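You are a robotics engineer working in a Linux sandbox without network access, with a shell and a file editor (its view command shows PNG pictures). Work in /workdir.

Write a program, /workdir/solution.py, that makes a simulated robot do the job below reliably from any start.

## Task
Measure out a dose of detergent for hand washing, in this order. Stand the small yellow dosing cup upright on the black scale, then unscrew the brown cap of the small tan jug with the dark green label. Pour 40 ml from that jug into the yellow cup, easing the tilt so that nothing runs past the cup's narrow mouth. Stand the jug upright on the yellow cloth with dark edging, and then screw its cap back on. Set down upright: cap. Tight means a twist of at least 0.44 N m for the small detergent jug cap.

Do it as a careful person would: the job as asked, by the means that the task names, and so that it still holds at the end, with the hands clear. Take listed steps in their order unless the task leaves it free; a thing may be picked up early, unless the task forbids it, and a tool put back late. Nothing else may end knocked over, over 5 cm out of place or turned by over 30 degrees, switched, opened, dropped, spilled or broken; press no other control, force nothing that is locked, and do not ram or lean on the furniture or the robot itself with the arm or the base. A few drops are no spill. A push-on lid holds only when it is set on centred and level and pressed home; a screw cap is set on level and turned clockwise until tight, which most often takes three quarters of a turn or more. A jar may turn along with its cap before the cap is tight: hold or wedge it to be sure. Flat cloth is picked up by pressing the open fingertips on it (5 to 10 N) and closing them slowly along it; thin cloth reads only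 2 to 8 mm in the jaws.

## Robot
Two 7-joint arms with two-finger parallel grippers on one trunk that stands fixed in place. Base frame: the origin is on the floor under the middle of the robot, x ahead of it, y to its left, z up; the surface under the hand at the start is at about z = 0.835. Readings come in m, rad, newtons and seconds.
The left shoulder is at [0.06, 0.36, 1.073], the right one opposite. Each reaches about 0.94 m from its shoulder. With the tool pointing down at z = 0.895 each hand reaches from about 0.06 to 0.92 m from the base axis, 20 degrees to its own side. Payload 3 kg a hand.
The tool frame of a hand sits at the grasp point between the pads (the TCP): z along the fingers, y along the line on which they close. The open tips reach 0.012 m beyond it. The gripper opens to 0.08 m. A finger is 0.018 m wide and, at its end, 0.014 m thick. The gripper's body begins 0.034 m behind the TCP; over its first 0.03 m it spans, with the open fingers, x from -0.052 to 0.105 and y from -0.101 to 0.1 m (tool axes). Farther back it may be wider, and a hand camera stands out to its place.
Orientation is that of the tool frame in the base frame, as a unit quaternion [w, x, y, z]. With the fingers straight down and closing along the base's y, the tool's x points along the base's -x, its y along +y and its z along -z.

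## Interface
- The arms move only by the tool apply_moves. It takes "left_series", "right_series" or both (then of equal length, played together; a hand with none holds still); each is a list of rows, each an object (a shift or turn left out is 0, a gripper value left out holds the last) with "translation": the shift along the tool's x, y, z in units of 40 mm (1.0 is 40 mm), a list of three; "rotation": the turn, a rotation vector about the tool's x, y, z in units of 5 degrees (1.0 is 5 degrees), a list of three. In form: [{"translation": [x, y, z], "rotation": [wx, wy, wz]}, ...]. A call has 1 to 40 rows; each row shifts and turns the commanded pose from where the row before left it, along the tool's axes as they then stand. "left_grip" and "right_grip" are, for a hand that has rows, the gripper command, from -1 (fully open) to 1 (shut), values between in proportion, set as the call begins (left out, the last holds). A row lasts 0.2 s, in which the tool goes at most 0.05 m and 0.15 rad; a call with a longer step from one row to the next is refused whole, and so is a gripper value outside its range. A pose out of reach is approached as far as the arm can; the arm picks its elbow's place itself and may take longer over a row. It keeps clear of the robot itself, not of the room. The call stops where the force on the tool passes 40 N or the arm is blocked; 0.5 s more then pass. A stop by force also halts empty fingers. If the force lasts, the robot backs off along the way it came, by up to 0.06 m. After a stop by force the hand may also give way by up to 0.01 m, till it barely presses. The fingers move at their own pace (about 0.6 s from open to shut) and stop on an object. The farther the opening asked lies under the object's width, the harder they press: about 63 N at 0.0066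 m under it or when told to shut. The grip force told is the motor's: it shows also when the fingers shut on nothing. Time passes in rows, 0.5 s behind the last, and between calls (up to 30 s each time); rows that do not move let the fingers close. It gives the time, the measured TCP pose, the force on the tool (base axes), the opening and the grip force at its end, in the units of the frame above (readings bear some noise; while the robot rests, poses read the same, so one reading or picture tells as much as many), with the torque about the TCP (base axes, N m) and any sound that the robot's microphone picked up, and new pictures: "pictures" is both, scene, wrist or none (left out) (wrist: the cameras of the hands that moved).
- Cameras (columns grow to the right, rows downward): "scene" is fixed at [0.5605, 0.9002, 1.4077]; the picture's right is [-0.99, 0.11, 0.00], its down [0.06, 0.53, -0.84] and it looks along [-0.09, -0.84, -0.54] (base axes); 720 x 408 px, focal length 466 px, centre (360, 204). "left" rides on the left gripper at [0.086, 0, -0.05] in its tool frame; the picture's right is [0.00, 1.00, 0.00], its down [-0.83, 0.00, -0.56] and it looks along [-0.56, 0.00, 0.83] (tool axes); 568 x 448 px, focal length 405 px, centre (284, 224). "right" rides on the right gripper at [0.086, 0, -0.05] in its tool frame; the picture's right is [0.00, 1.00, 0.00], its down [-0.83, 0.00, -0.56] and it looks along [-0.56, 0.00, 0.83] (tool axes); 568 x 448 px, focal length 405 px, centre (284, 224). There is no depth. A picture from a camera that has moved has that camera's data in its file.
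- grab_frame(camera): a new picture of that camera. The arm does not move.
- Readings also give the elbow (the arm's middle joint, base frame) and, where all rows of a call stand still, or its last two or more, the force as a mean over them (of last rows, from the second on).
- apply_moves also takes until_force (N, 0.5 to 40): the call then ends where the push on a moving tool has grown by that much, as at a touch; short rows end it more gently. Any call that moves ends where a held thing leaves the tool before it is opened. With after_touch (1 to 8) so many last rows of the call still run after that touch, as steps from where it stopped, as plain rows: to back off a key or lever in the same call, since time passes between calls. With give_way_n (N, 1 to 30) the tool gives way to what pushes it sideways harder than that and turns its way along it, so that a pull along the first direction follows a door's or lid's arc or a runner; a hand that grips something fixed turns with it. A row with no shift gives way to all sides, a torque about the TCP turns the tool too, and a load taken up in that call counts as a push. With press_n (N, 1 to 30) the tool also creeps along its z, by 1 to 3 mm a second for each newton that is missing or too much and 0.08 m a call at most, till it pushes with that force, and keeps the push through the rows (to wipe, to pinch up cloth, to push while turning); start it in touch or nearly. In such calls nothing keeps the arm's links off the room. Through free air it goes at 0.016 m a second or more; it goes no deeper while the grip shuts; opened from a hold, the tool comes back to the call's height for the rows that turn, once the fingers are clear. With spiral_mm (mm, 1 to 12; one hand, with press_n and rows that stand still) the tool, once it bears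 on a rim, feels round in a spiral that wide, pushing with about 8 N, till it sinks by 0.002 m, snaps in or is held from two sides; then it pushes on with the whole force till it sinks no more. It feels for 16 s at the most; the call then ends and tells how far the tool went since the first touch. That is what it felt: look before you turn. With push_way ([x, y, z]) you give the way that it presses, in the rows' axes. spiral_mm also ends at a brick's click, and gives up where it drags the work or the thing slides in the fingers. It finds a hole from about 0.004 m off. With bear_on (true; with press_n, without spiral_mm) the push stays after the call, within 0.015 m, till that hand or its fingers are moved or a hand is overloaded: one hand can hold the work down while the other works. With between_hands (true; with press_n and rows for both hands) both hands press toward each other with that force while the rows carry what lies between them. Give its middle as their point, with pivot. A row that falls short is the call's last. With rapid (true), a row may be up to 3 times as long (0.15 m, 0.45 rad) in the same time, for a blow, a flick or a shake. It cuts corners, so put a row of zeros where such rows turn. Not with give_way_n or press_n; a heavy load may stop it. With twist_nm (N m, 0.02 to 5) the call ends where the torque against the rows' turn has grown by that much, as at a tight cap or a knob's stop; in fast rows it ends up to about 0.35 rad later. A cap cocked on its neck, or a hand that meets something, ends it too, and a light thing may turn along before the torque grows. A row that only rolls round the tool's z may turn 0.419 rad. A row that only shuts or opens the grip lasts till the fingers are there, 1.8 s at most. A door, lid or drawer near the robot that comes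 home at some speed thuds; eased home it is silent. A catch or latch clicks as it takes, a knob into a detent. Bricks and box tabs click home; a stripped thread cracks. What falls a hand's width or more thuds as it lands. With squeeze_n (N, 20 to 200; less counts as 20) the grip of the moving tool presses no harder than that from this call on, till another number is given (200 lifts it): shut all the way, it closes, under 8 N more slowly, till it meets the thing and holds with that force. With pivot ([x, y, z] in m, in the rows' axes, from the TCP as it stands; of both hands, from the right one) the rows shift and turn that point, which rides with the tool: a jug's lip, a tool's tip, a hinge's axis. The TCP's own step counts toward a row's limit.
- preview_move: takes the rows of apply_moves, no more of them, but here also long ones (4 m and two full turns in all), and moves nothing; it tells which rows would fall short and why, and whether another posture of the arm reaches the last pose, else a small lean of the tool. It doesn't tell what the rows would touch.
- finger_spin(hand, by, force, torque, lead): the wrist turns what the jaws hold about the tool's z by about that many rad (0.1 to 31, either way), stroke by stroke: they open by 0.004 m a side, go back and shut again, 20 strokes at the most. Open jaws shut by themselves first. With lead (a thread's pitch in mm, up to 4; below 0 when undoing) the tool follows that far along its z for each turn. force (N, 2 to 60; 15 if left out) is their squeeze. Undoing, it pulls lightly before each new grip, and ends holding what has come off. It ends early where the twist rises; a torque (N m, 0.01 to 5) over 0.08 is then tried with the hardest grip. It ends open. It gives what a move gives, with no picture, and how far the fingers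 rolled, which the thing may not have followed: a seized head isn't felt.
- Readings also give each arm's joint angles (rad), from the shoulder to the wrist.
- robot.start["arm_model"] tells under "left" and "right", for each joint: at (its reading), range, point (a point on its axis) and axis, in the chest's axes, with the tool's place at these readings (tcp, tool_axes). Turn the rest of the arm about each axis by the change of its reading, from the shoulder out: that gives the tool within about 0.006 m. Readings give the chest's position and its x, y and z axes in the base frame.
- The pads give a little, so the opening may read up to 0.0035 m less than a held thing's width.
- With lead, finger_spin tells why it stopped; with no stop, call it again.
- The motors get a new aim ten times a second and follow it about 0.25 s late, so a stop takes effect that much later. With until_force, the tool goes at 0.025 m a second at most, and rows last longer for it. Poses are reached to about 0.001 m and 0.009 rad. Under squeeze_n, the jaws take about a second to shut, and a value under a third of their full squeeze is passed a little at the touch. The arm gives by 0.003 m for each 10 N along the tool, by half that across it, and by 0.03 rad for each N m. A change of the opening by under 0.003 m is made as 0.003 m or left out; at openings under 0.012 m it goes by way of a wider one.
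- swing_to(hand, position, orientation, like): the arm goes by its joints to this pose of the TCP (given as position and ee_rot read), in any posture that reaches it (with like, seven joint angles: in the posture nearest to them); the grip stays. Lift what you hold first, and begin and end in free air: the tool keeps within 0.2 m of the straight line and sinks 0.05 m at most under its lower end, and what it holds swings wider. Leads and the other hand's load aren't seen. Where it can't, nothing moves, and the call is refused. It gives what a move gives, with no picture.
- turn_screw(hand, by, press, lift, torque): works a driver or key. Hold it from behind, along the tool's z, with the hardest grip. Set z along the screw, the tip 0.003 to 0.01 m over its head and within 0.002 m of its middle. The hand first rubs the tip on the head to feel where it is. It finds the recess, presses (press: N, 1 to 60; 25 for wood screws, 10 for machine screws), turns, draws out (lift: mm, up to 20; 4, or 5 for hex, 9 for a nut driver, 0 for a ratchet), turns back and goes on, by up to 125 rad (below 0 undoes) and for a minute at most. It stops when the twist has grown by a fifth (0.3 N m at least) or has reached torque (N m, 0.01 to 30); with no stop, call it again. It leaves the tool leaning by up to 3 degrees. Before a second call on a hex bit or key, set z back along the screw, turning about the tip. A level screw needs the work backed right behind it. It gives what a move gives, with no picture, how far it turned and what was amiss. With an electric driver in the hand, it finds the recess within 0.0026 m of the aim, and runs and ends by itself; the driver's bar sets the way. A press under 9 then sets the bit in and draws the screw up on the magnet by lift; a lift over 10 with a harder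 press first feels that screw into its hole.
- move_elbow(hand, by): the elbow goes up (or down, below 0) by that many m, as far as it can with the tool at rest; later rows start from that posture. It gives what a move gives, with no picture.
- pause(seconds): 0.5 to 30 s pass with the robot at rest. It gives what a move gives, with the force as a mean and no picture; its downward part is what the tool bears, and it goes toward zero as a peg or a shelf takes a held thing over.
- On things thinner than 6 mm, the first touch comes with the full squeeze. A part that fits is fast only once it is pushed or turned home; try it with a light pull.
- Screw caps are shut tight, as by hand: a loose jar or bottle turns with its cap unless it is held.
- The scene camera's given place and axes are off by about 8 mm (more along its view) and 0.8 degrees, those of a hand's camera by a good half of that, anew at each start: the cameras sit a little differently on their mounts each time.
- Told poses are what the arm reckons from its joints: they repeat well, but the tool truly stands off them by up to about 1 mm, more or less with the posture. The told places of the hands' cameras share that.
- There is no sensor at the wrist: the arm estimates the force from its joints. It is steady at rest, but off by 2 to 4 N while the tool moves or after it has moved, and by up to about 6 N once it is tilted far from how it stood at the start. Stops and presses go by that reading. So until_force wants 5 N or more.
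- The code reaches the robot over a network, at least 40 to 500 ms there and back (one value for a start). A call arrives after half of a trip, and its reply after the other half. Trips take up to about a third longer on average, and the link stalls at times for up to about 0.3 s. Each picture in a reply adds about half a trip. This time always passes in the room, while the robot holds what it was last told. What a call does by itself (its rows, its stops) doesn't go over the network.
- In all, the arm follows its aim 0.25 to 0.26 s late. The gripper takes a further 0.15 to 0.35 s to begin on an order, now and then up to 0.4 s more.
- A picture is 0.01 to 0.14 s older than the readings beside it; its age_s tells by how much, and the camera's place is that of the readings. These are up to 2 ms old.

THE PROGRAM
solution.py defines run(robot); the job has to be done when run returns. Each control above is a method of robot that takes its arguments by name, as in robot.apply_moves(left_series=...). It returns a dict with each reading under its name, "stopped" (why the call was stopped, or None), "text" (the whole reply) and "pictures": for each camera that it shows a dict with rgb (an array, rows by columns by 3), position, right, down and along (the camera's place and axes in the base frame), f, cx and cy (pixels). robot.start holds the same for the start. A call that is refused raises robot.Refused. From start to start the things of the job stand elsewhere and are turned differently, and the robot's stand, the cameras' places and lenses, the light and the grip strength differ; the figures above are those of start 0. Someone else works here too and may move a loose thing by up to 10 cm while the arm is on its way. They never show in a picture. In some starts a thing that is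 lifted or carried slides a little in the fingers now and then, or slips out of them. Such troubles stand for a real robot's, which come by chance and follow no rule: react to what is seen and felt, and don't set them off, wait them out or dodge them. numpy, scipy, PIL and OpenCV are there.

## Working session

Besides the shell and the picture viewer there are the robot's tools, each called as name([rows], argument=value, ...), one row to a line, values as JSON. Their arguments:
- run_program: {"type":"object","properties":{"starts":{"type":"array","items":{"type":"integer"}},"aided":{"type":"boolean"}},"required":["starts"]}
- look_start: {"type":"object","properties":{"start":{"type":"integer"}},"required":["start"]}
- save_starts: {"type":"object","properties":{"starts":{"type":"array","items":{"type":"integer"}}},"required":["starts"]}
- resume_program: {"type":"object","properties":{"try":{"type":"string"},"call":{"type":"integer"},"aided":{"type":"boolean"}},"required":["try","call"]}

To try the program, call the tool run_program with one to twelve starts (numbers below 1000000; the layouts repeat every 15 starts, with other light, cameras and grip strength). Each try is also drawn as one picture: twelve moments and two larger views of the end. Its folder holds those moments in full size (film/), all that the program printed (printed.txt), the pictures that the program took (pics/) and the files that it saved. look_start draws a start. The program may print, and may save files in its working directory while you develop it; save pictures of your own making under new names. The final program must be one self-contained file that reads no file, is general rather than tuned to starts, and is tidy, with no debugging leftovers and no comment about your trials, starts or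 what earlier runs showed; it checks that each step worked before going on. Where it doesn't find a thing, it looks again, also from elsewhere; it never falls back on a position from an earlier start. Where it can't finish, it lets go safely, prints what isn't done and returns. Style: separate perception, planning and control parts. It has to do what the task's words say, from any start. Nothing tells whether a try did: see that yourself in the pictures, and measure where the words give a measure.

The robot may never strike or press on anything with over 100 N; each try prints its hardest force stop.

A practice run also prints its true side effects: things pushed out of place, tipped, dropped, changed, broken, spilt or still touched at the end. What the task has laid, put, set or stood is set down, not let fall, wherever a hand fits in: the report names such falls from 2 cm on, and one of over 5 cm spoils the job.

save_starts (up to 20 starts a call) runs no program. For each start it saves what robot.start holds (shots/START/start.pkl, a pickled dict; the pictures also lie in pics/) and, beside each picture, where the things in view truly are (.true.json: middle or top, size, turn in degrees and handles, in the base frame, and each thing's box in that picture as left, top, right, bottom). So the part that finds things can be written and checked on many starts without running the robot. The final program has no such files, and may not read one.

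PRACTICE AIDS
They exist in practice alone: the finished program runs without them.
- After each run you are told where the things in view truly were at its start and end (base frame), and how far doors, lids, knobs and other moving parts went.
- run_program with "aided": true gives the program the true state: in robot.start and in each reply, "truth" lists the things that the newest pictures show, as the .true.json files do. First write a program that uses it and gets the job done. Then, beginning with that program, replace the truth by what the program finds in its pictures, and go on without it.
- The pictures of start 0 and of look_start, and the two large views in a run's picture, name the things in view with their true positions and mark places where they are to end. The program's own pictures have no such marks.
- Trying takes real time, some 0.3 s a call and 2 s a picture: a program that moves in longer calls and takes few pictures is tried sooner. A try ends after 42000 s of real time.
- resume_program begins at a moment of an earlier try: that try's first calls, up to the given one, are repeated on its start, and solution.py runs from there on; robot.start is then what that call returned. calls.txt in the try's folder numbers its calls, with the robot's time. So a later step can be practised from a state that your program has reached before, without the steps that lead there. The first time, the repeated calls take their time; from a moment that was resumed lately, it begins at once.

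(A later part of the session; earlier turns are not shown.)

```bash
        """Whether the dose is in the cup or on its way there."""
        return self.poured + 1.5 * self.gain >= self.dose - 1

    def next_tilt(self):
        good_gain = np.clip((self.dose - self.poured) / 8, 0.6, 2.5)
        if self.poured <= 0:
            self.tilt += 0.8
        elif self.gain < 0.6 * good_gain:
            self.tilt += 0.25
        elif self.gain > 2 * good_gain:
            self.tilt -= 0.5
        return self.tilt
E
cat > p6_ctl.py <<'E'


# ============================================================================ control

# A pace: metres and degrees a row at the most, and whether to ease in and out.
Pace = namedtuple("Pace", "step angle eased")
FREE, NEAR, TOUCH = Pace(0.045, 8, False), Pace(0.02, 6, False), Pace(0.004, 1, False)
CARRY, BRIMFUL, TILTING = Pace(0.03, 8, True), Pace(0.025, 4, True), Pace(0.02, 4, False)
WRIST_MIDDLE = -0.785  # rad, the middle of the last joint's range
WRIST_SENSE = {"left": -1, "right": 1}  # how that joint runs as the tool rolls


class Trouble(Exception):
    """Something didn't work out; the step may be tried again."""


class FellShort(Trouble):
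    """A hand didn't get to its goal."""


class Arm:
    """One arm with its gripper and its camera."""

    def __init__(self, robot, side):
        self.robot, self.side, self.readings = robot, side, robot.start
        self.camera = Camera()
        self.goal = self.pose  # of the last rows
        self.held = self.grip = self.held_gap = None

    def reading(self, name):
        return self.readings[f"{self.side}_{name}"]

    @property
    def pose(self):
        return Pose(self.reading("position"), Rotation.from_quat(np.roll(self.reading("ee_rot"), -1)).as_matrix())

    @property
    def gap(self):
        return self.reading("finger_gap")

    def command(self, control, **arguments):
        """Call the robot, and make sure that what is held is still there."""
        try:
            self.readings = getattr(self.robot, control)(**arguments)
        except self.robot.Refused as refusal:
            raise Trouble(f"the robot refused {control}: {refusal}")
        stopped = self.readings["stopped"] or ""
        if self.held and (self.gap < self.held_gap - 0.008 or "left the tool" in stopped):
            lost = self.held
            self.note_hold(None)
            lost.located = False
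            raise Trouble(f"the {lost.name} slipped out of the {self.side} hand")
        return stopped

    def play(self, rows, **options):
        """Play rows; gives why they were stopped, if they were."""
        for first in range(0, len(rows), 40):
            stopped = self.command("apply_moves", **{f"{self.side}_series": rows[first:first + 40]}, **options)
            if stopped:
                return stopped
        return ""

    def follow(self, poses, pace, start=None, unwind=None, **options):
        """Go through poses in straight lines. On the line to the pose unwind, the wrist rolls toward its middle."""
        rows, self.goal = [], poses[-1]
        for here, there in zip([start or self.pose, *poses], poses):
            rows += rows_between(here, there, pace, self.roll_to_middle(there) if there is unwind else 0)
        return self.play(rows, **options)

    def roll_to_middle(self, goal):
        """The tool's roll in rad that would leave the wrist in the middle of its range at this goal."""
        sweep = wrap(bearing(goal.p - SHOULDERS[self.side]) - bearing(self.pose.p - SHOULDERS[self.side]))
        return np.radians(sweep) * goal.R[2, 2] - WRIST_SENSE[self.side] * (self.reading("joint angles")[6] - WRIST_MIDDLE)

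    def move(self, *poses, pace=NEAR, within=0.004, unwind=None):
        """Go through poses and make sure of the last."""
        for _ in range(3):
            stopped = self.follow(poses, pace, unwind=unwind)
            distance, angle = self.pose.gap(poses[-1])
            if distance < within and angle < 2 or stopped or distance > 0.02 or angle > 10:
                break
            poses, pace, unwind = poses[-1:], NEAR, None
        if distance > 0.006 or angle > 3:
            raise FellShort(f"the {self.side} hand stopped {1000 * distance:.0f} mm and {angle:.0f} degrees short. {stopped}")

    def travel(self, goal):
        """Go to a pose by way of the free room over the things."""
        up, over = at_clear_height(self.pose), at_clear_height(goal)
        way = [up] * (up.gap(self.pose)[0] > 0.005) + [over] + [goal] * (over.gap(goal)[0] > 0)
        self.move(*way, pace=CARRY if self.held else FREE, unwind=over)

    def park(self):
        if self.pose.gap(PARKED[self.side])[0] > 0.01:
            self.travel(PARKED[self.side])

    def wait(self, seconds):
        self.command("pause", seconds=seconds)

    def look(self):
        """A picture from here. It also tells how a held thing sits in the jaws; what that hides is disregarded."""
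        view = View(self.robot.grab_frame(camera=self.side)["pictures"][self.side], self.camera, self.gap)
        if self.held:
            self.held.pose = confirm([view], self.held.look, self.held.pose, IN_JAWS, self.pose) or self.held.pose
            view.cover(self.held.shape, self.held.pose)
        return view

    def look_from(self, pose):
        """A picture from this pose, or from as near to it as the arm gets."""
        with suppress(FellShort):
            self.travel(pose)
        return self.look()

    def ease_to(self, pose, force=8):
        """Go slowly over a stretch that has to be free; gives whether it was."""
        for _ in range(2):
            self.follow([pose], TOUCH, until_force=force)
            if self.pose.gap(pose)[0] < 0.004:
                return True
        return False

    def lower(self, onto, force=6):
        """Go down to a pose, and past it if need be, till what is held bears on something."""
        for _ in range(4):
            before = self.pose
            if not self.follow([onto.raised(-0.025)], TOUCH, until_force=force):
                break
            if self.pose.p[2] < onto.p[2] + 0.004 or self.pose.gap(before)[0] < 0.003:
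                return
        raise Trouble(f"the {self.held.name} found nothing to stand on")

    def shut_on(self, name, way, grip):
        """Go the last stretch to a grip and shut the jaws."""
        self.move(*way[:-1], within=0.002)
        if not self.ease_to(way[-1]):
            raise Trouble(f"the {self.side} hand met something on its way to the {name}")
        self.play([{}], **{f"{self.side}_grip": 1}, squeeze_n=grip.squeeze)
        if not grip.narrowest < self.gap < grip.widest:
            raise Trouble(f"the {self.side} jaws shut to {1000 * self.gap:.0f} mm, which isn't the {name}")

    def take(self, thing, way, grip):
        thing.located = False
        self.shut_on(thing.name, way, grip)
        thing.located = True
        self.note_hold(thing, grip)

    def note_hold(self, thing, grip=None):
        if self.held:
            self.held.pass_to(None)
        self.held, self.grip, self.held_gap = thing, grip, self.gap
        if thing:
            thing.pass_to(self)

    def withdraw(self):
        """Let go, draw back along the fingers and rise into the free room."""
        self.note_hold(None)
        if self.gap < 0.075:
            self.play([{}], **{f"{self.side}_grip": -1})
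        if at_clear_height(self.pose).gap(self.pose)[0] > 0.005:
            azimuth, dip = tool_angles(self.pose)
            back = backed_off(self.pose, 0.07)
            self.move(back, at_clear_height(Pose(back.p, tool_axes(azimuth, np.clip(dip, 65, 115)))))

    def put_down(self):
        """Set what is held on whatever is under it."""
        if self.held:
            self.lower(self.pose.raised(COUNTER_Z - self.held.pose.p[2]))
        self.withdraw()

    def spin(self, by_rad, torque, lead_mm):
        return self.command("finger_spin", hand=self.side, by=by_rad, force=60, torque=torque, lead=lead_mm)
E
cat > p7_job.py <<'E'


DOSE_ML, DOSE_SLACK_ML, GRAMS_PER_ML = 40, 3, 1.05
CAP_TWIST = 0.6  # N m, a safe way past tight
THREAD_MM = 3
ATTEMPTS = 5


class Job:
    """The steps of the job. Each looks at how things stand, so it can be begun again after a trouble."""

    def __init__(self, robot):
        self.left, self.right = Arm(robot, "left"), Arm(robot, "right")
        self.scale = Thing("scale", SCALE_LOOK)
        self.jug = Thing("jug", SHUT_JUG_LOOK, SHUT_JUG_GRIP)
        self.cup = Thing("cup", CUP_LOOK, CUP_GRIP, side_lean=86)
        self.cap = Thing("cap", CAP_LOOK, CAP_GRIP, side_lean=100)
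        self.cloth = self.cloth_points = None
        self.reader = DisplayReader()
        self.dosing, self.tilt = None, 0

    # ------------------------------------------------------------------------ looking

    def room_for(self, thing):
        others = [other for other in (self.jug, self.cup, self.cap) if other is not thing and other.located]
        return Room(self.scale.pose, self.cloth, others)

    def make_way_for(self, arm):
        other = self.right if arm is self.left else self.left
        if other.grip is not FLANK_GRIP:
            other.park()

    def search(self, arm, name, last, finder):
        """Look about the place where a thing was last, then along the counter. Gives the find and the pictures."""
        self.make_way_for(arm)
        for place in ([last.p, last.p] if last else []) + SEARCH_PLACES:
            views = [arm.look_from(pose) for pose in looks_around(arm.side, place)]
            found = finder(views, place, 0.2)
            if found:
                return found, views
        raise Trouble(f"the {name} wasn't found")

    def seek(self, arm, thing):
        thing.pose, views = self.search(arm, thing.name, thing.pose, lambda views, *area: find(views, thing, *area))
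        thing.located = True
        return views

    def seek_cloth(self):
        (self.cloth, self.cloth_points), _ = self.search(self.right, "cloth", self.cloth, find_cloth)

    def locate(self, arm, thing):
        """Make sure that a thing's pose is known; the scale is checked in the same pictures as the cup."""
        if not thing.located:
            views = self.seek(arm, thing)
            if thing is self.cup and views[1].shows(self.scale.pose(PAN_AT), 80) and not self.recognise(views, self.scale):
                self.seek(arm, self.scale)
        if thing is self.jug and thing.pose.lean > 20:
            raise Trouble("the jug doesn't stand upright")

    @staticmethod
    def recognise(views, thing, spread=None):
        """Make a thing's pose exact; gives whether it is seen about where it should be."""
        seen = confirm(views, thing.look, thing.pose, level_spread(thing, thing.pose) if spread is None else spread)
        thing.pose, thing.located = seen or thing.pose, seen is not None
        return thing.located

    def close_in(self, arm, thing, plan):
        """Go toward a grip and keep looking at the thing on the way. Gives the last stretch, for the thing as it then lies."""
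        for _ in range(4):
            self.locate(arm, thing)
            hovers, stretch = ([thing.pose.inv() @ pose for pose in poses] for poses in plan())
            for hover in hovers:
                (arm.travel if hover is hovers[0] else arm.move)(thing.pose @ hover)
                if not self.recognise([arm.look()], thing):
                    break
            else:
                return [thing.pose @ pose for pose in stretch]
            arm.withdraw()
        raise Trouble(f"the {thing.name} couldn't be made out from near by")

    def look_at_neck(self):
        """Make the jug's pose exact, and that of the cap if it sits on the neck; gives whether it does."""
        jug, cap = self.jug, self.cap
        views = [self.right.look_from(on_axis(jug.pose, SHUT_JUG_GRIP.z + height, azimuth)) for height, azimuth in ((0.11, 65), (0.08, 5))]
        on_neck = None if cap.holder else confirm(views, CAP_LOOK, jug.pose @ Pose(CAP_SEAT * UP), SITS_ON_NECK)
        if on_neck:
            cap.pose, cap.located = on_neck, True
            for view in views:
                view.cover(CAP, on_neck)
        seen = confirm(views, OPEN_JUG_LOOK, jug.pose, STANDS_LEANING)
        if seen is None:
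            self.left.withdraw()
            jug.located = False
            raise Trouble("the jug isn't where the left hand should hold it")
        jug.pose = seen
        self.note_cap(on_neck is not None)
        return on_neck is not None

    def note_cap(self, is_on):
        self.jug.look, self.jug.grip = (SHUT_JUG_LOOK, SHUT_JUG_GRIP) if is_on else (OPEN_JUG_LOOK, OPEN_JUG_GRIP)

    def cap_sits_within(self, height):
        """Whether the cap was seen level on the neck, at most this far above its seat."""
        on_jug = self.jug.pose.inv() @ self.cap.pose
        return on_jug.p[2] < CAP_SEAT + height and on_jug.lean < 8

    # ------------------------------------------------------------------------ handling the cup and the cap

    def fetch(self, arm, thing):
        way = self.close_in(arm, thing, lambda: approach_along(plan_pick(thing, arm.side, self.room_for(thing))))
        arm.take(thing, way, thing.grip)

    def set_down(self, arm, place):
        thing, room = arm.held, self.room_for(arm.held)
        put = plan_put(thing, place, arm.side, room)
        level = max(arm.pose.p[2], put.p[2]) + 0.018
        across = arm.pose.at_height(level), put.at_height(level)
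        if room.is_open_between(*across):
            arm.move(*across, put.raised(0.018), pace=CARRY)
        else:
            arm.travel(put.raised(0.018))
        if abs(tool_angles(put)[1] - 90) < 25:
            arm.lower(put, force=5)
        else:
            arm.ease_to(put.raised(0.001))
        arm.withdraw()
        thing.located = False

    def stand(self, arm, thing, place):
        """Stand the cup or the cap upright on the place that a function gives, from wherever and however it lies."""
        for _ in range(5):
            if not arm.held:
                self.locate(arm, thing)
                if stands_at(thing.pose, place()):
                    return
                self.fetch(arm, thing)
            self.set_down(arm, place())
        raise Trouble(f"the {thing.name} wouldn't stay upright in its place")

    # ------------------------------------------------------------------------ handling the jug

    def jug_stands_at(self, place):
        return stands_at(self.jug.pose, place, 0.025) and abs(wrap(self.jug.pose.yaw - place.yaw)) < 15

    def bring_jug_to(self, place):
        """Carry and turn the jug by its top, in as many goes as the wrist needs."""
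        left, jug = self.left, self.jug
        for _ in range(4):
            if self.jug_stands_at(place):
                return
            self.make_way_for(left)
            left.take(jug, self.close_in(left, jug, lambda: approach_along(plan_top_grip(jug, place, self.room_for(jug)))), jug.grip)
            azimuth = tool_angles(left.pose)[0]
            swing = jug_swing(azimuth, place.yaw - jug.pose.yaw)
            turning = [on_axis(place, jug.grip.z, azimuth + share * swing) for share in (0, 0.5, 1)]
            level = max(left.pose.p[2], turning[0].p[2]) + 0.036
            left.move(left.pose.at_height(level), turning[0].at_height(level), *(pose.raised(0.02) for pose in turning[1:]), pace=CARRY)
            left.lower(turning[-1], force=7)
            left.withdraw()
            jug.pose = standing(jug.pose.p, place.p[2], jug.pose.yaw)
        raise Trouble("the jug couldn't be turned into place")

    def hold_jug(self, place=None):
        """Have the jug in the left hand by its flanks: at this place, or else wherever the hand can get at them."""
        left, jug = self.left, self.jug

        def is_ready():
            return self.jug_stands_at(place) if place else flanks_are_open(jug.pose, self.room_for(jug))

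        for _ in range(4):
            if left.grip is FLANK_GRIP:
                return
            if self.right.held:
                self.hold_cap_aside()
            else:
                self.right.park()
            self.locate(left, jug)
            if not is_ready():
                self.bring_jug_to(place or opening_place(self.scale.pose, self.cloth_points))
            way = self.close_in(left, jug, lambda: approach_flanks(jug.pose))
            if is_ready():
                left.take(jug, way, FLANK_GRIP)
        raise Trouble("the jug didn't stay where it could be held")

    def hold_cap_aside(self):
        self.right.travel(at_clear_height(Pose(self.cloth.p + [0.04, -0.12, 0], tool_axes(5))))

    def carry_jug(self, goal, height):
        """Carry the jug by its flanks till it hangs this far above a goal."""
        route = [*jug_route(self.jug.pose, goal, self.cup.pose), goal.raised(height)]
        self.left.move(*(pose @ self.jug.in_holder.inv() for pose in route), pace=BRIMFUL)

    def lift_jug_aside(self):
        self.hold_jug()
        place = waiting_place(self.scale.pose)
        if self.jug.pose.gap(place.raised(0.018))[0] > 0.01:
            self.carry_jug(place, 0.018)

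    def tilt_to(self, tilt):
        """Each tilt goes on from the goal of the last, so that small steps add up."""
        left = self.left
        tilts = np.linspace(self.tilt, tilt, 1 + max(1, int(np.ceil(abs(tilt - self.tilt) / 2.5))))[1:]
        poses = [pouring_tool(t, self.cup.pose, self.scale.pose, self.jug.in_holder) for t in tilts]
        start, self.tilt = left.goal if self.tilt and left.pose.gap(left.goal)[0] < 0.008 else left.pose, tilt
        stopped = left.follow(poses, TILTING, start)
        if stopped or left.pose.gap(left.goal)[0] > 0.008:
            self.tilt = self.jug.pose.lean
            raise Trouble(f"the jug didn't follow its tilt. {stopped}")

    # ------------------------------------------------------------------------ pouring

    def take_up_watch(self):
        """Put the right camera where it reads the scale."""
        for pose in watching_poses(self.scale.pose):
            with suppress(FellShort):
                self.right.travel(pose.shifted([-0.02, -0.1, 0]))
                self.right.move(pose)
            if self.reader.read(self.right.look(), self.scale.pose) is not None:
                return
        self.scale.located = self.cup.located = False
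        raise Trouble("the display can't be read")

    def weigh(self):
        """The weight once it has come to rest, and the last picture."""
        last = None
        for _ in range(8):
            view = self.right.look()
            weight = self.reader.read(view, self.scale.pose)
            if weight is not None and weight == last:
                return weight, view
            last = weight
            self.left.wait(1.5)
        raise Trouble("the display doesn't come to rest")

    def aim_holds(self, view):
        """Whether the cup stands where it did and the jug sits in the jaws as it did; if it has slid, that is noted."""
        cup = confirm([view], CUP_LOOK, self.cup.pose, STANDS_ROUND)
        if cup is None or cup.apart(self.cup.pose) > 0.012:
            self.cup.located = False
            raise Trouble("the cup isn't seen where it was put")
        jug = confirm([view], OPEN_JUG_LOOK, self.jug.pose, IN_JAWS, self.left.pose)
        if jug is None or np.linalg.norm(jug(POUR_POINT) - self.jug.pose(POUR_POINT)) < 0.007 and jug.gap(self.jug.pose)[1] < 2.5:
            return True
        self.jug.pose = jug
        return False

    def pour_on(self):
        """Ease the tilt up till the dose is on its way or something is amiss, then tilt back till the stream stops."""
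        dosing = self.dosing
        while not dosing.is_enough and dosing.tilt < dosing.LAST_TILT:
            self.tilt_to(dosing.next_tilt())
            view = self.right.look()
            weight = self.reader.read(view, self.scale.pose)
            if not dosing.is_plausible(weight):
                break
            dosing.note(weight)
            if not dosing.is_enough and not self.aim_holds(view):
                break
        self.tilt_to(max(self.tilt - dosing.EASE_BACK, dosing.FIRST_TILT))

    # ------------------------------------------------------------------------ handling the cap on the neck

    def grip_cap_on_neck(self):
        crown = Pose(self.cap.pose(CAP_GRIP.z * UP), self.jug.pose.R)
        self.right.shut_on("cap", approach_along(on_axis(crown, 0, 5))[1], CAP_GRIP)

    def take_cap_off(self):
        right, cap = self.right, self.cap
        self.grip_cap_on_neck()
        if not any("come off" in right.spin(-9, torque=1.5, lead_mm=-THREAD_MM) for _ in range(3)):
            raise Trouble("the cap didn't come off")
        cap.pose = right.pose @ Pose(CAP_GRIP.z * UP, tool_axes(0))
        right.note_hold(cap, CAP_GRIP)
        if not right.ease_to(backed_off(right.pose, 0.025), force=12):
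            right.withdraw()
            raise Trouble("the cap still hangs on the neck")
        self.note_cap(False)
        self.hold_cap_aside()

    def set_cap_on_neck(self):
        left, right, cap = self.left, self.right, self.cap
        if not right.held:
            left.withdraw()
            self.make_way_for(right)
            self.locate(right, cap)
            if cap.pose.lean > 10:
                self.stand(right, cap, lambda: cap_place(self.scale.pose))
            self.fetch(right, cap)
        self.hold_jug(resting_place(self.cloth))
        self.look_at_neck()
        right.move(on_axis(self.jug.pose, NECK_TOP + 0.015, 5, cap.in_holder), within=0.002)
        right.lower(on_axis(self.jug.pose, CAP_SEAT + 0.004, 5, cap.in_holder))
        if not self.cap_sits_within(0.007):
            right.play([{}] * 3, press_n=8, spiral_mm=6, push_way=(-cap.in_holder.R[:, 2]).tolist())
        right.withdraw()

    # ------------------------------------------------------------------------ the steps

    def survey(self):
        views = []
        for arm in (self.right, self.left):
            self.make_way_for(arm)
            own = [arm.look_from(camera_at(*spot)) for spot in OVERVIEW[arm.side]]
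            arm.camera.calibrate(own)
            views += own
        for thing in (self.scale, self.jug, self.cup):
            thing.pose = find(views, thing, *WORKSPACE)
            thing.located = thing.pose is not None
            if not thing.located:
                self.seek(self.left, thing)
        self.cloth, self.cloth_points = find_cloth(views, *WORKSPACE) or (None, None)
        if self.cloth is None:
            self.seek_cloth()

    def cup_onto_scale(self):
        self.make_way_for(self.left)
        self.stand(self.left, self.cup, lambda: Pose(self.scale.pose(PAN_AT)))

    def unscrew(self):
        if self.right.held:
            return
        self.hold_jug(opening_place(self.scale.pose, self.cloth_points))
        if self.look_at_neck():
            self.take_cap_off()
        elif self.cap.pose is None:
            self.note_cap(True)
            raise Trouble("the cap isn't seen on the jug")

    def set_cap_aside(self):
        self.lift_jug_aside()
        self.stand(self.right, self.cap, lambda: cap_place(self.scale.pose))

    def pour(self):
        for thing in (self.scale, self.cup):
            self.locate(self.right, thing)
        if not stands_at(self.cup.pose, Pose(self.scale.pose(PAN_AT)), 0.03):
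            self.left.put_down()
            self.cup_onto_scale()
        self.lift_jug_aside()
        self.left.command("move_elbow", hand="left", by=0.15)
        self.tilt_to(Dosing.FIRST_TILT)
        self.take_up_watch()
        for _ in range(8):
            weight, view = self.weigh()
            self.dosing = self.dosing or Dosing(DOSE_ML * GRAMS_PER_ML, weight)
            self.dosing.note_halt(weight)
            if self.dosing.is_enough:
                break
            self.aim_holds(view)
            self.pour_on()
        self.tilt_to(0)
        self.dosing.note_halt(self.weigh()[0])
        if self.dosing.poured < (DOSE_ML - DOSE_SLACK_ML) * GRAMS_PER_ML:
            raise Trouble(f"only {self.dosing.poured} g have come out")

    def jug_onto_cloth(self):
        self.lift_jug_aside()
        self.seek_cloth()
        self.right.park()
        place = resting_place(self.cloth)
        self.carry_jug(place, 0.018)
        self.left.lower(place @ self.jug.in_holder.inv(), force=7)
        if self.jug.pose.p[2] < COUNTER_Z + 0.002:
            raise Trouble("the jug came down beside the cloth")
        self.left.withdraw()
        self.jug.located = False
        self.locate(self.left, self.jug)
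        self.bring_jug_to(place)

    def screw_cap_on(self):
        right, cap = self.right, self.cap
        if right.held or cap.pose.p[2] < self.jug.pose.p[2] + CAP_SEAT / 2:
            self.set_cap_on_neck()
        self.hold_jug(resting_place(self.cloth))
        if not self.look_at_neck():
            cap.pose, cap.located = cap.pose.at_height(COUNTER_Z), False
            raise Trouble("the cap didn't stay on the neck")
        if self.cap_sits_within(0.008):
            self.grip_cap_on_neck()
            right.play([{}] * 3, press_n=8)
            if not any("rose to the torque" in right.spin(12, CAP_TWIST, THREAD_MM) for _ in range(3)):
                raise Trouble("the cap doesn't get tight")
            right.withdraw()
            if not self.look_at_neck():
                raise Trouble("the cap isn't seen on the jug")
            if self.cap_sits_within(0.004):
                return
        self.take_cap_off()
        raise Trouble("the cap sat askew")

    def check_result(self):
        """See with free hands that jug and cup stand as they should, and put them right if they don't."""
        self.left.withdraw()
        self.cap.located = self.jug.located = self.cup.located = False
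        self.locate(self.left, self.jug)
        self.bring_jug_to(resting_place(self.cloth))
        self.cup_onto_scale()

    # ------------------------------------------------------------------------ troubles

    def recover(self):
        """Bring the hands to a state from which any step can begin."""
        if self.left.grip is FLANK_GRIP and self.tilt:
            self.tilt_to(0)
        self.tilt = 0
        if self.left.held is self.jug and self.left.grip is not FLANK_GRIP:
            self.left.put_down()
            self.jug.located = False
        for arm in (self.right, self.left):
            if not arm.held:
                arm.withdraw()

    def attempt(self, step):
        """Do a step, with new tries after troubles; gives whether it is done."""
        for count in range(ATTEMPTS):
            try:
                if count:
                    self.recover()
                step()
                return True
            except Trouble as trouble:
                print(f"Trouble: {trouble}")
        return False

    def let_go(self):
        """Set down whatever is still held, and take the hands away."""
        with suppress(Trouble):
            self.recover()
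        with suppress(Trouble):
            if self.right.held:
                self.set_down(self.right, cap_place(self.scale.pose))
        for arm in (self.right, self.left):
            with suppress(Trouble):
                arm.put_down()
                arm.park()


def run(robot):
    job = Job(robot)
    to_do = {
        "find the things": job.survey,
        "stand the cup on the scale": job.cup_onto_scale,
        "unscrew the cap": job.unscrew,
        "set the cap down upright": job.set_cap_aside,
        f"pour {DOSE_ML} ml": job.pour,
        "stand the jug on the cloth": job.jug_onto_cloth,
        "screw the cap back on": job.screw_cap_on,
        "check the result": job.check_result,
    }
    for name, step in list(to_do.items()):
        if not job.attempt(step):
            break
        del to_do[name]
    job.let_go()
    if job.dosing:
        poured = job.dosing.poured / GRAMS_PER_ML
        print(f"The scale shows {job.dosing.poured} g more than with the empty cup: {poured:.1f} ml.")
        if poured > DOSE_ML + DOSE_SLACK_ML:
            to_do[f"keep the dose to {DOSE_ML} ml"] = None
    print("Not done: " + "; ".join(to_do) + "." if to_do else "The job is done.")
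E
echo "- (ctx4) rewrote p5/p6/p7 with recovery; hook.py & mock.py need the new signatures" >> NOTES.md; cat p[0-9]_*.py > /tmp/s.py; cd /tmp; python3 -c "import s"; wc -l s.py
```

```text
1558 s.py
```

```bash
cd /workdir/dev; ls -la; wc -l p*.py; cat build.sh
```

```text
total 280
drwxr-xr-x 2 agent agent  4096 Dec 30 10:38 .
drwxr-xr-x 8 agent agent  4096 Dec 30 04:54 ..
-rwxr-xr-x 1 agent agent   269 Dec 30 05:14 build.sh
-rw-r--r-- 1 agent agent   807 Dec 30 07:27 c1.py
-rw-r--r-- 1 agent agent  3442 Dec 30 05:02 cal.py
-rw-r--r-- 1 agent agent  3262 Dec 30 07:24 ds.py
-rw-r--r-- 1 agent agent  1133 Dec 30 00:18 e1.py
-rw-r--r-- 1 agent agent  3161 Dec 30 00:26 e2.py
-rw-r--r-- 1 agent agent  1273 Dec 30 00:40 e3.py
-rw-r--r-- 1 agent agent   770 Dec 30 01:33 e4.py
-rw-r--r-- 1 agent agent  2005 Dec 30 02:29 e5.py
-rw-r--r-- 1 agent agent   563 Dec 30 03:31 e6.py
-rw-r--r-- 1 agent agent   559 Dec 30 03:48 e7.py
-rw-r--r-- 1 agent agent  1143 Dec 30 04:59 e8.py
-rw-r--r-- 1 agent agent  1299 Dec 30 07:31 ev1.py
-rw-r--r-- 1 agent agent   518 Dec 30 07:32 ev2.py
-rw-r--r-- 1 agent agent   951 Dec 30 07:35 ev3.py
-rw-r--r-- 1 agent agent  1221 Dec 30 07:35 ev4.py
-rw-r--r-- 1 agent agent  1462 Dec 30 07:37 ev5.py
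-rw-r--r-- 1 agent agent   625 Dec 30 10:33 ev6.py
-rw-r--r-- 1 agent agent  1697 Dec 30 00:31 geo.py
-rw-r--r-- 1 agent agent  1928 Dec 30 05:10 glyph.py
-rw-r--r-- 1 agent agent  3561 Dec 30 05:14 hook.py
-rw-r--r-- 1 agent agent   833 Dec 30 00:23 k1.py
-rw-r--r-- 1 agent agent  1252 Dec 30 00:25 k2.py
-rw-r--r-- 1 agent agent  1689 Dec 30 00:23 kin.py
-rw-r--r-- 1 agent agent   871 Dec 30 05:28 lg.py
-rw-r--r-- 1 agent agent  3897 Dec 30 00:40 lib0.py
-rw-r--r-- 1 agent agent  7581 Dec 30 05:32 mock.py
-rw-r--r-- 1 agent agent   747 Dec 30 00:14 mont.py
-rw-r--r-- 1 agent agent  9060 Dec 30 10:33 old_p5.txt
-rw-r--r-- 1 agent agent 21008 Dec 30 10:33 old_p6.txt
-rw-r--r-- 1 agent agent  3852 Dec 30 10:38 p0_geo.py
-rw-r--r-- 1 agent agent  5619 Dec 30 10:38 p1_things.py
-rw-r--r-- 1 agent agent  7775 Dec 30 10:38 p2_view.py
-rw-r--r-- 1 agent agent  9916 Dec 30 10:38 p3_find.py
-rw-r--r-- 1 agent agent  5169 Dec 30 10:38 p4_read.py
-rw-r--r-- 1 agent agent 13998 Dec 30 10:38 p5_plan.py
-rw-r--r-- 1 agent agent  7465 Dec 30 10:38 p6_ctl.py
-rw-r--r-- 1 agent agent 20253 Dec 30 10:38 p7_job.py
-rw-r--r-- 1 agent agent  1706 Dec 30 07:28 shape.py
-rw-r--r-- 1 agent agent  3189 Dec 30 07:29 shape2.py
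-rw-r--r-- 1 agent agent  1207 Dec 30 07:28 t1.py
-rw-r--r-- 1 agent agent  1176 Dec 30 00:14 tab.py
-rw-r--r-- 1 agent agent  1327 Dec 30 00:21 viz.py
-rw-r--r-- 1 agent agent  1545 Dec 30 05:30 w1.py
-rw-r--r-- 1 agent agent  1482 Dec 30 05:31 w2.py
-rw-r--r-- 1 agent agent  1580 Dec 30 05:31 w3.py
  122 p0_geo.py
  111 p1_things.py
  158 p2_view.py
  181 p3_find.py
   69 p4_read.py
  287 p5_plan.py
  170 p6_ctl.py
  460 p7_job.py
 1558 total
#!/bin/bash
# build.sh [subst|log|final]
cd /workdir; cat dev/p[0-9]_*.py > solution.py
case $1 in subst) sed 's/@SUBST@/True/' dev/hook.py >> solution.py;; log) sed 's/@SUBST@/False/' dev/hook.py >> solution.py;; esac
python3 -c "import solution" && wc -l solution.py
```

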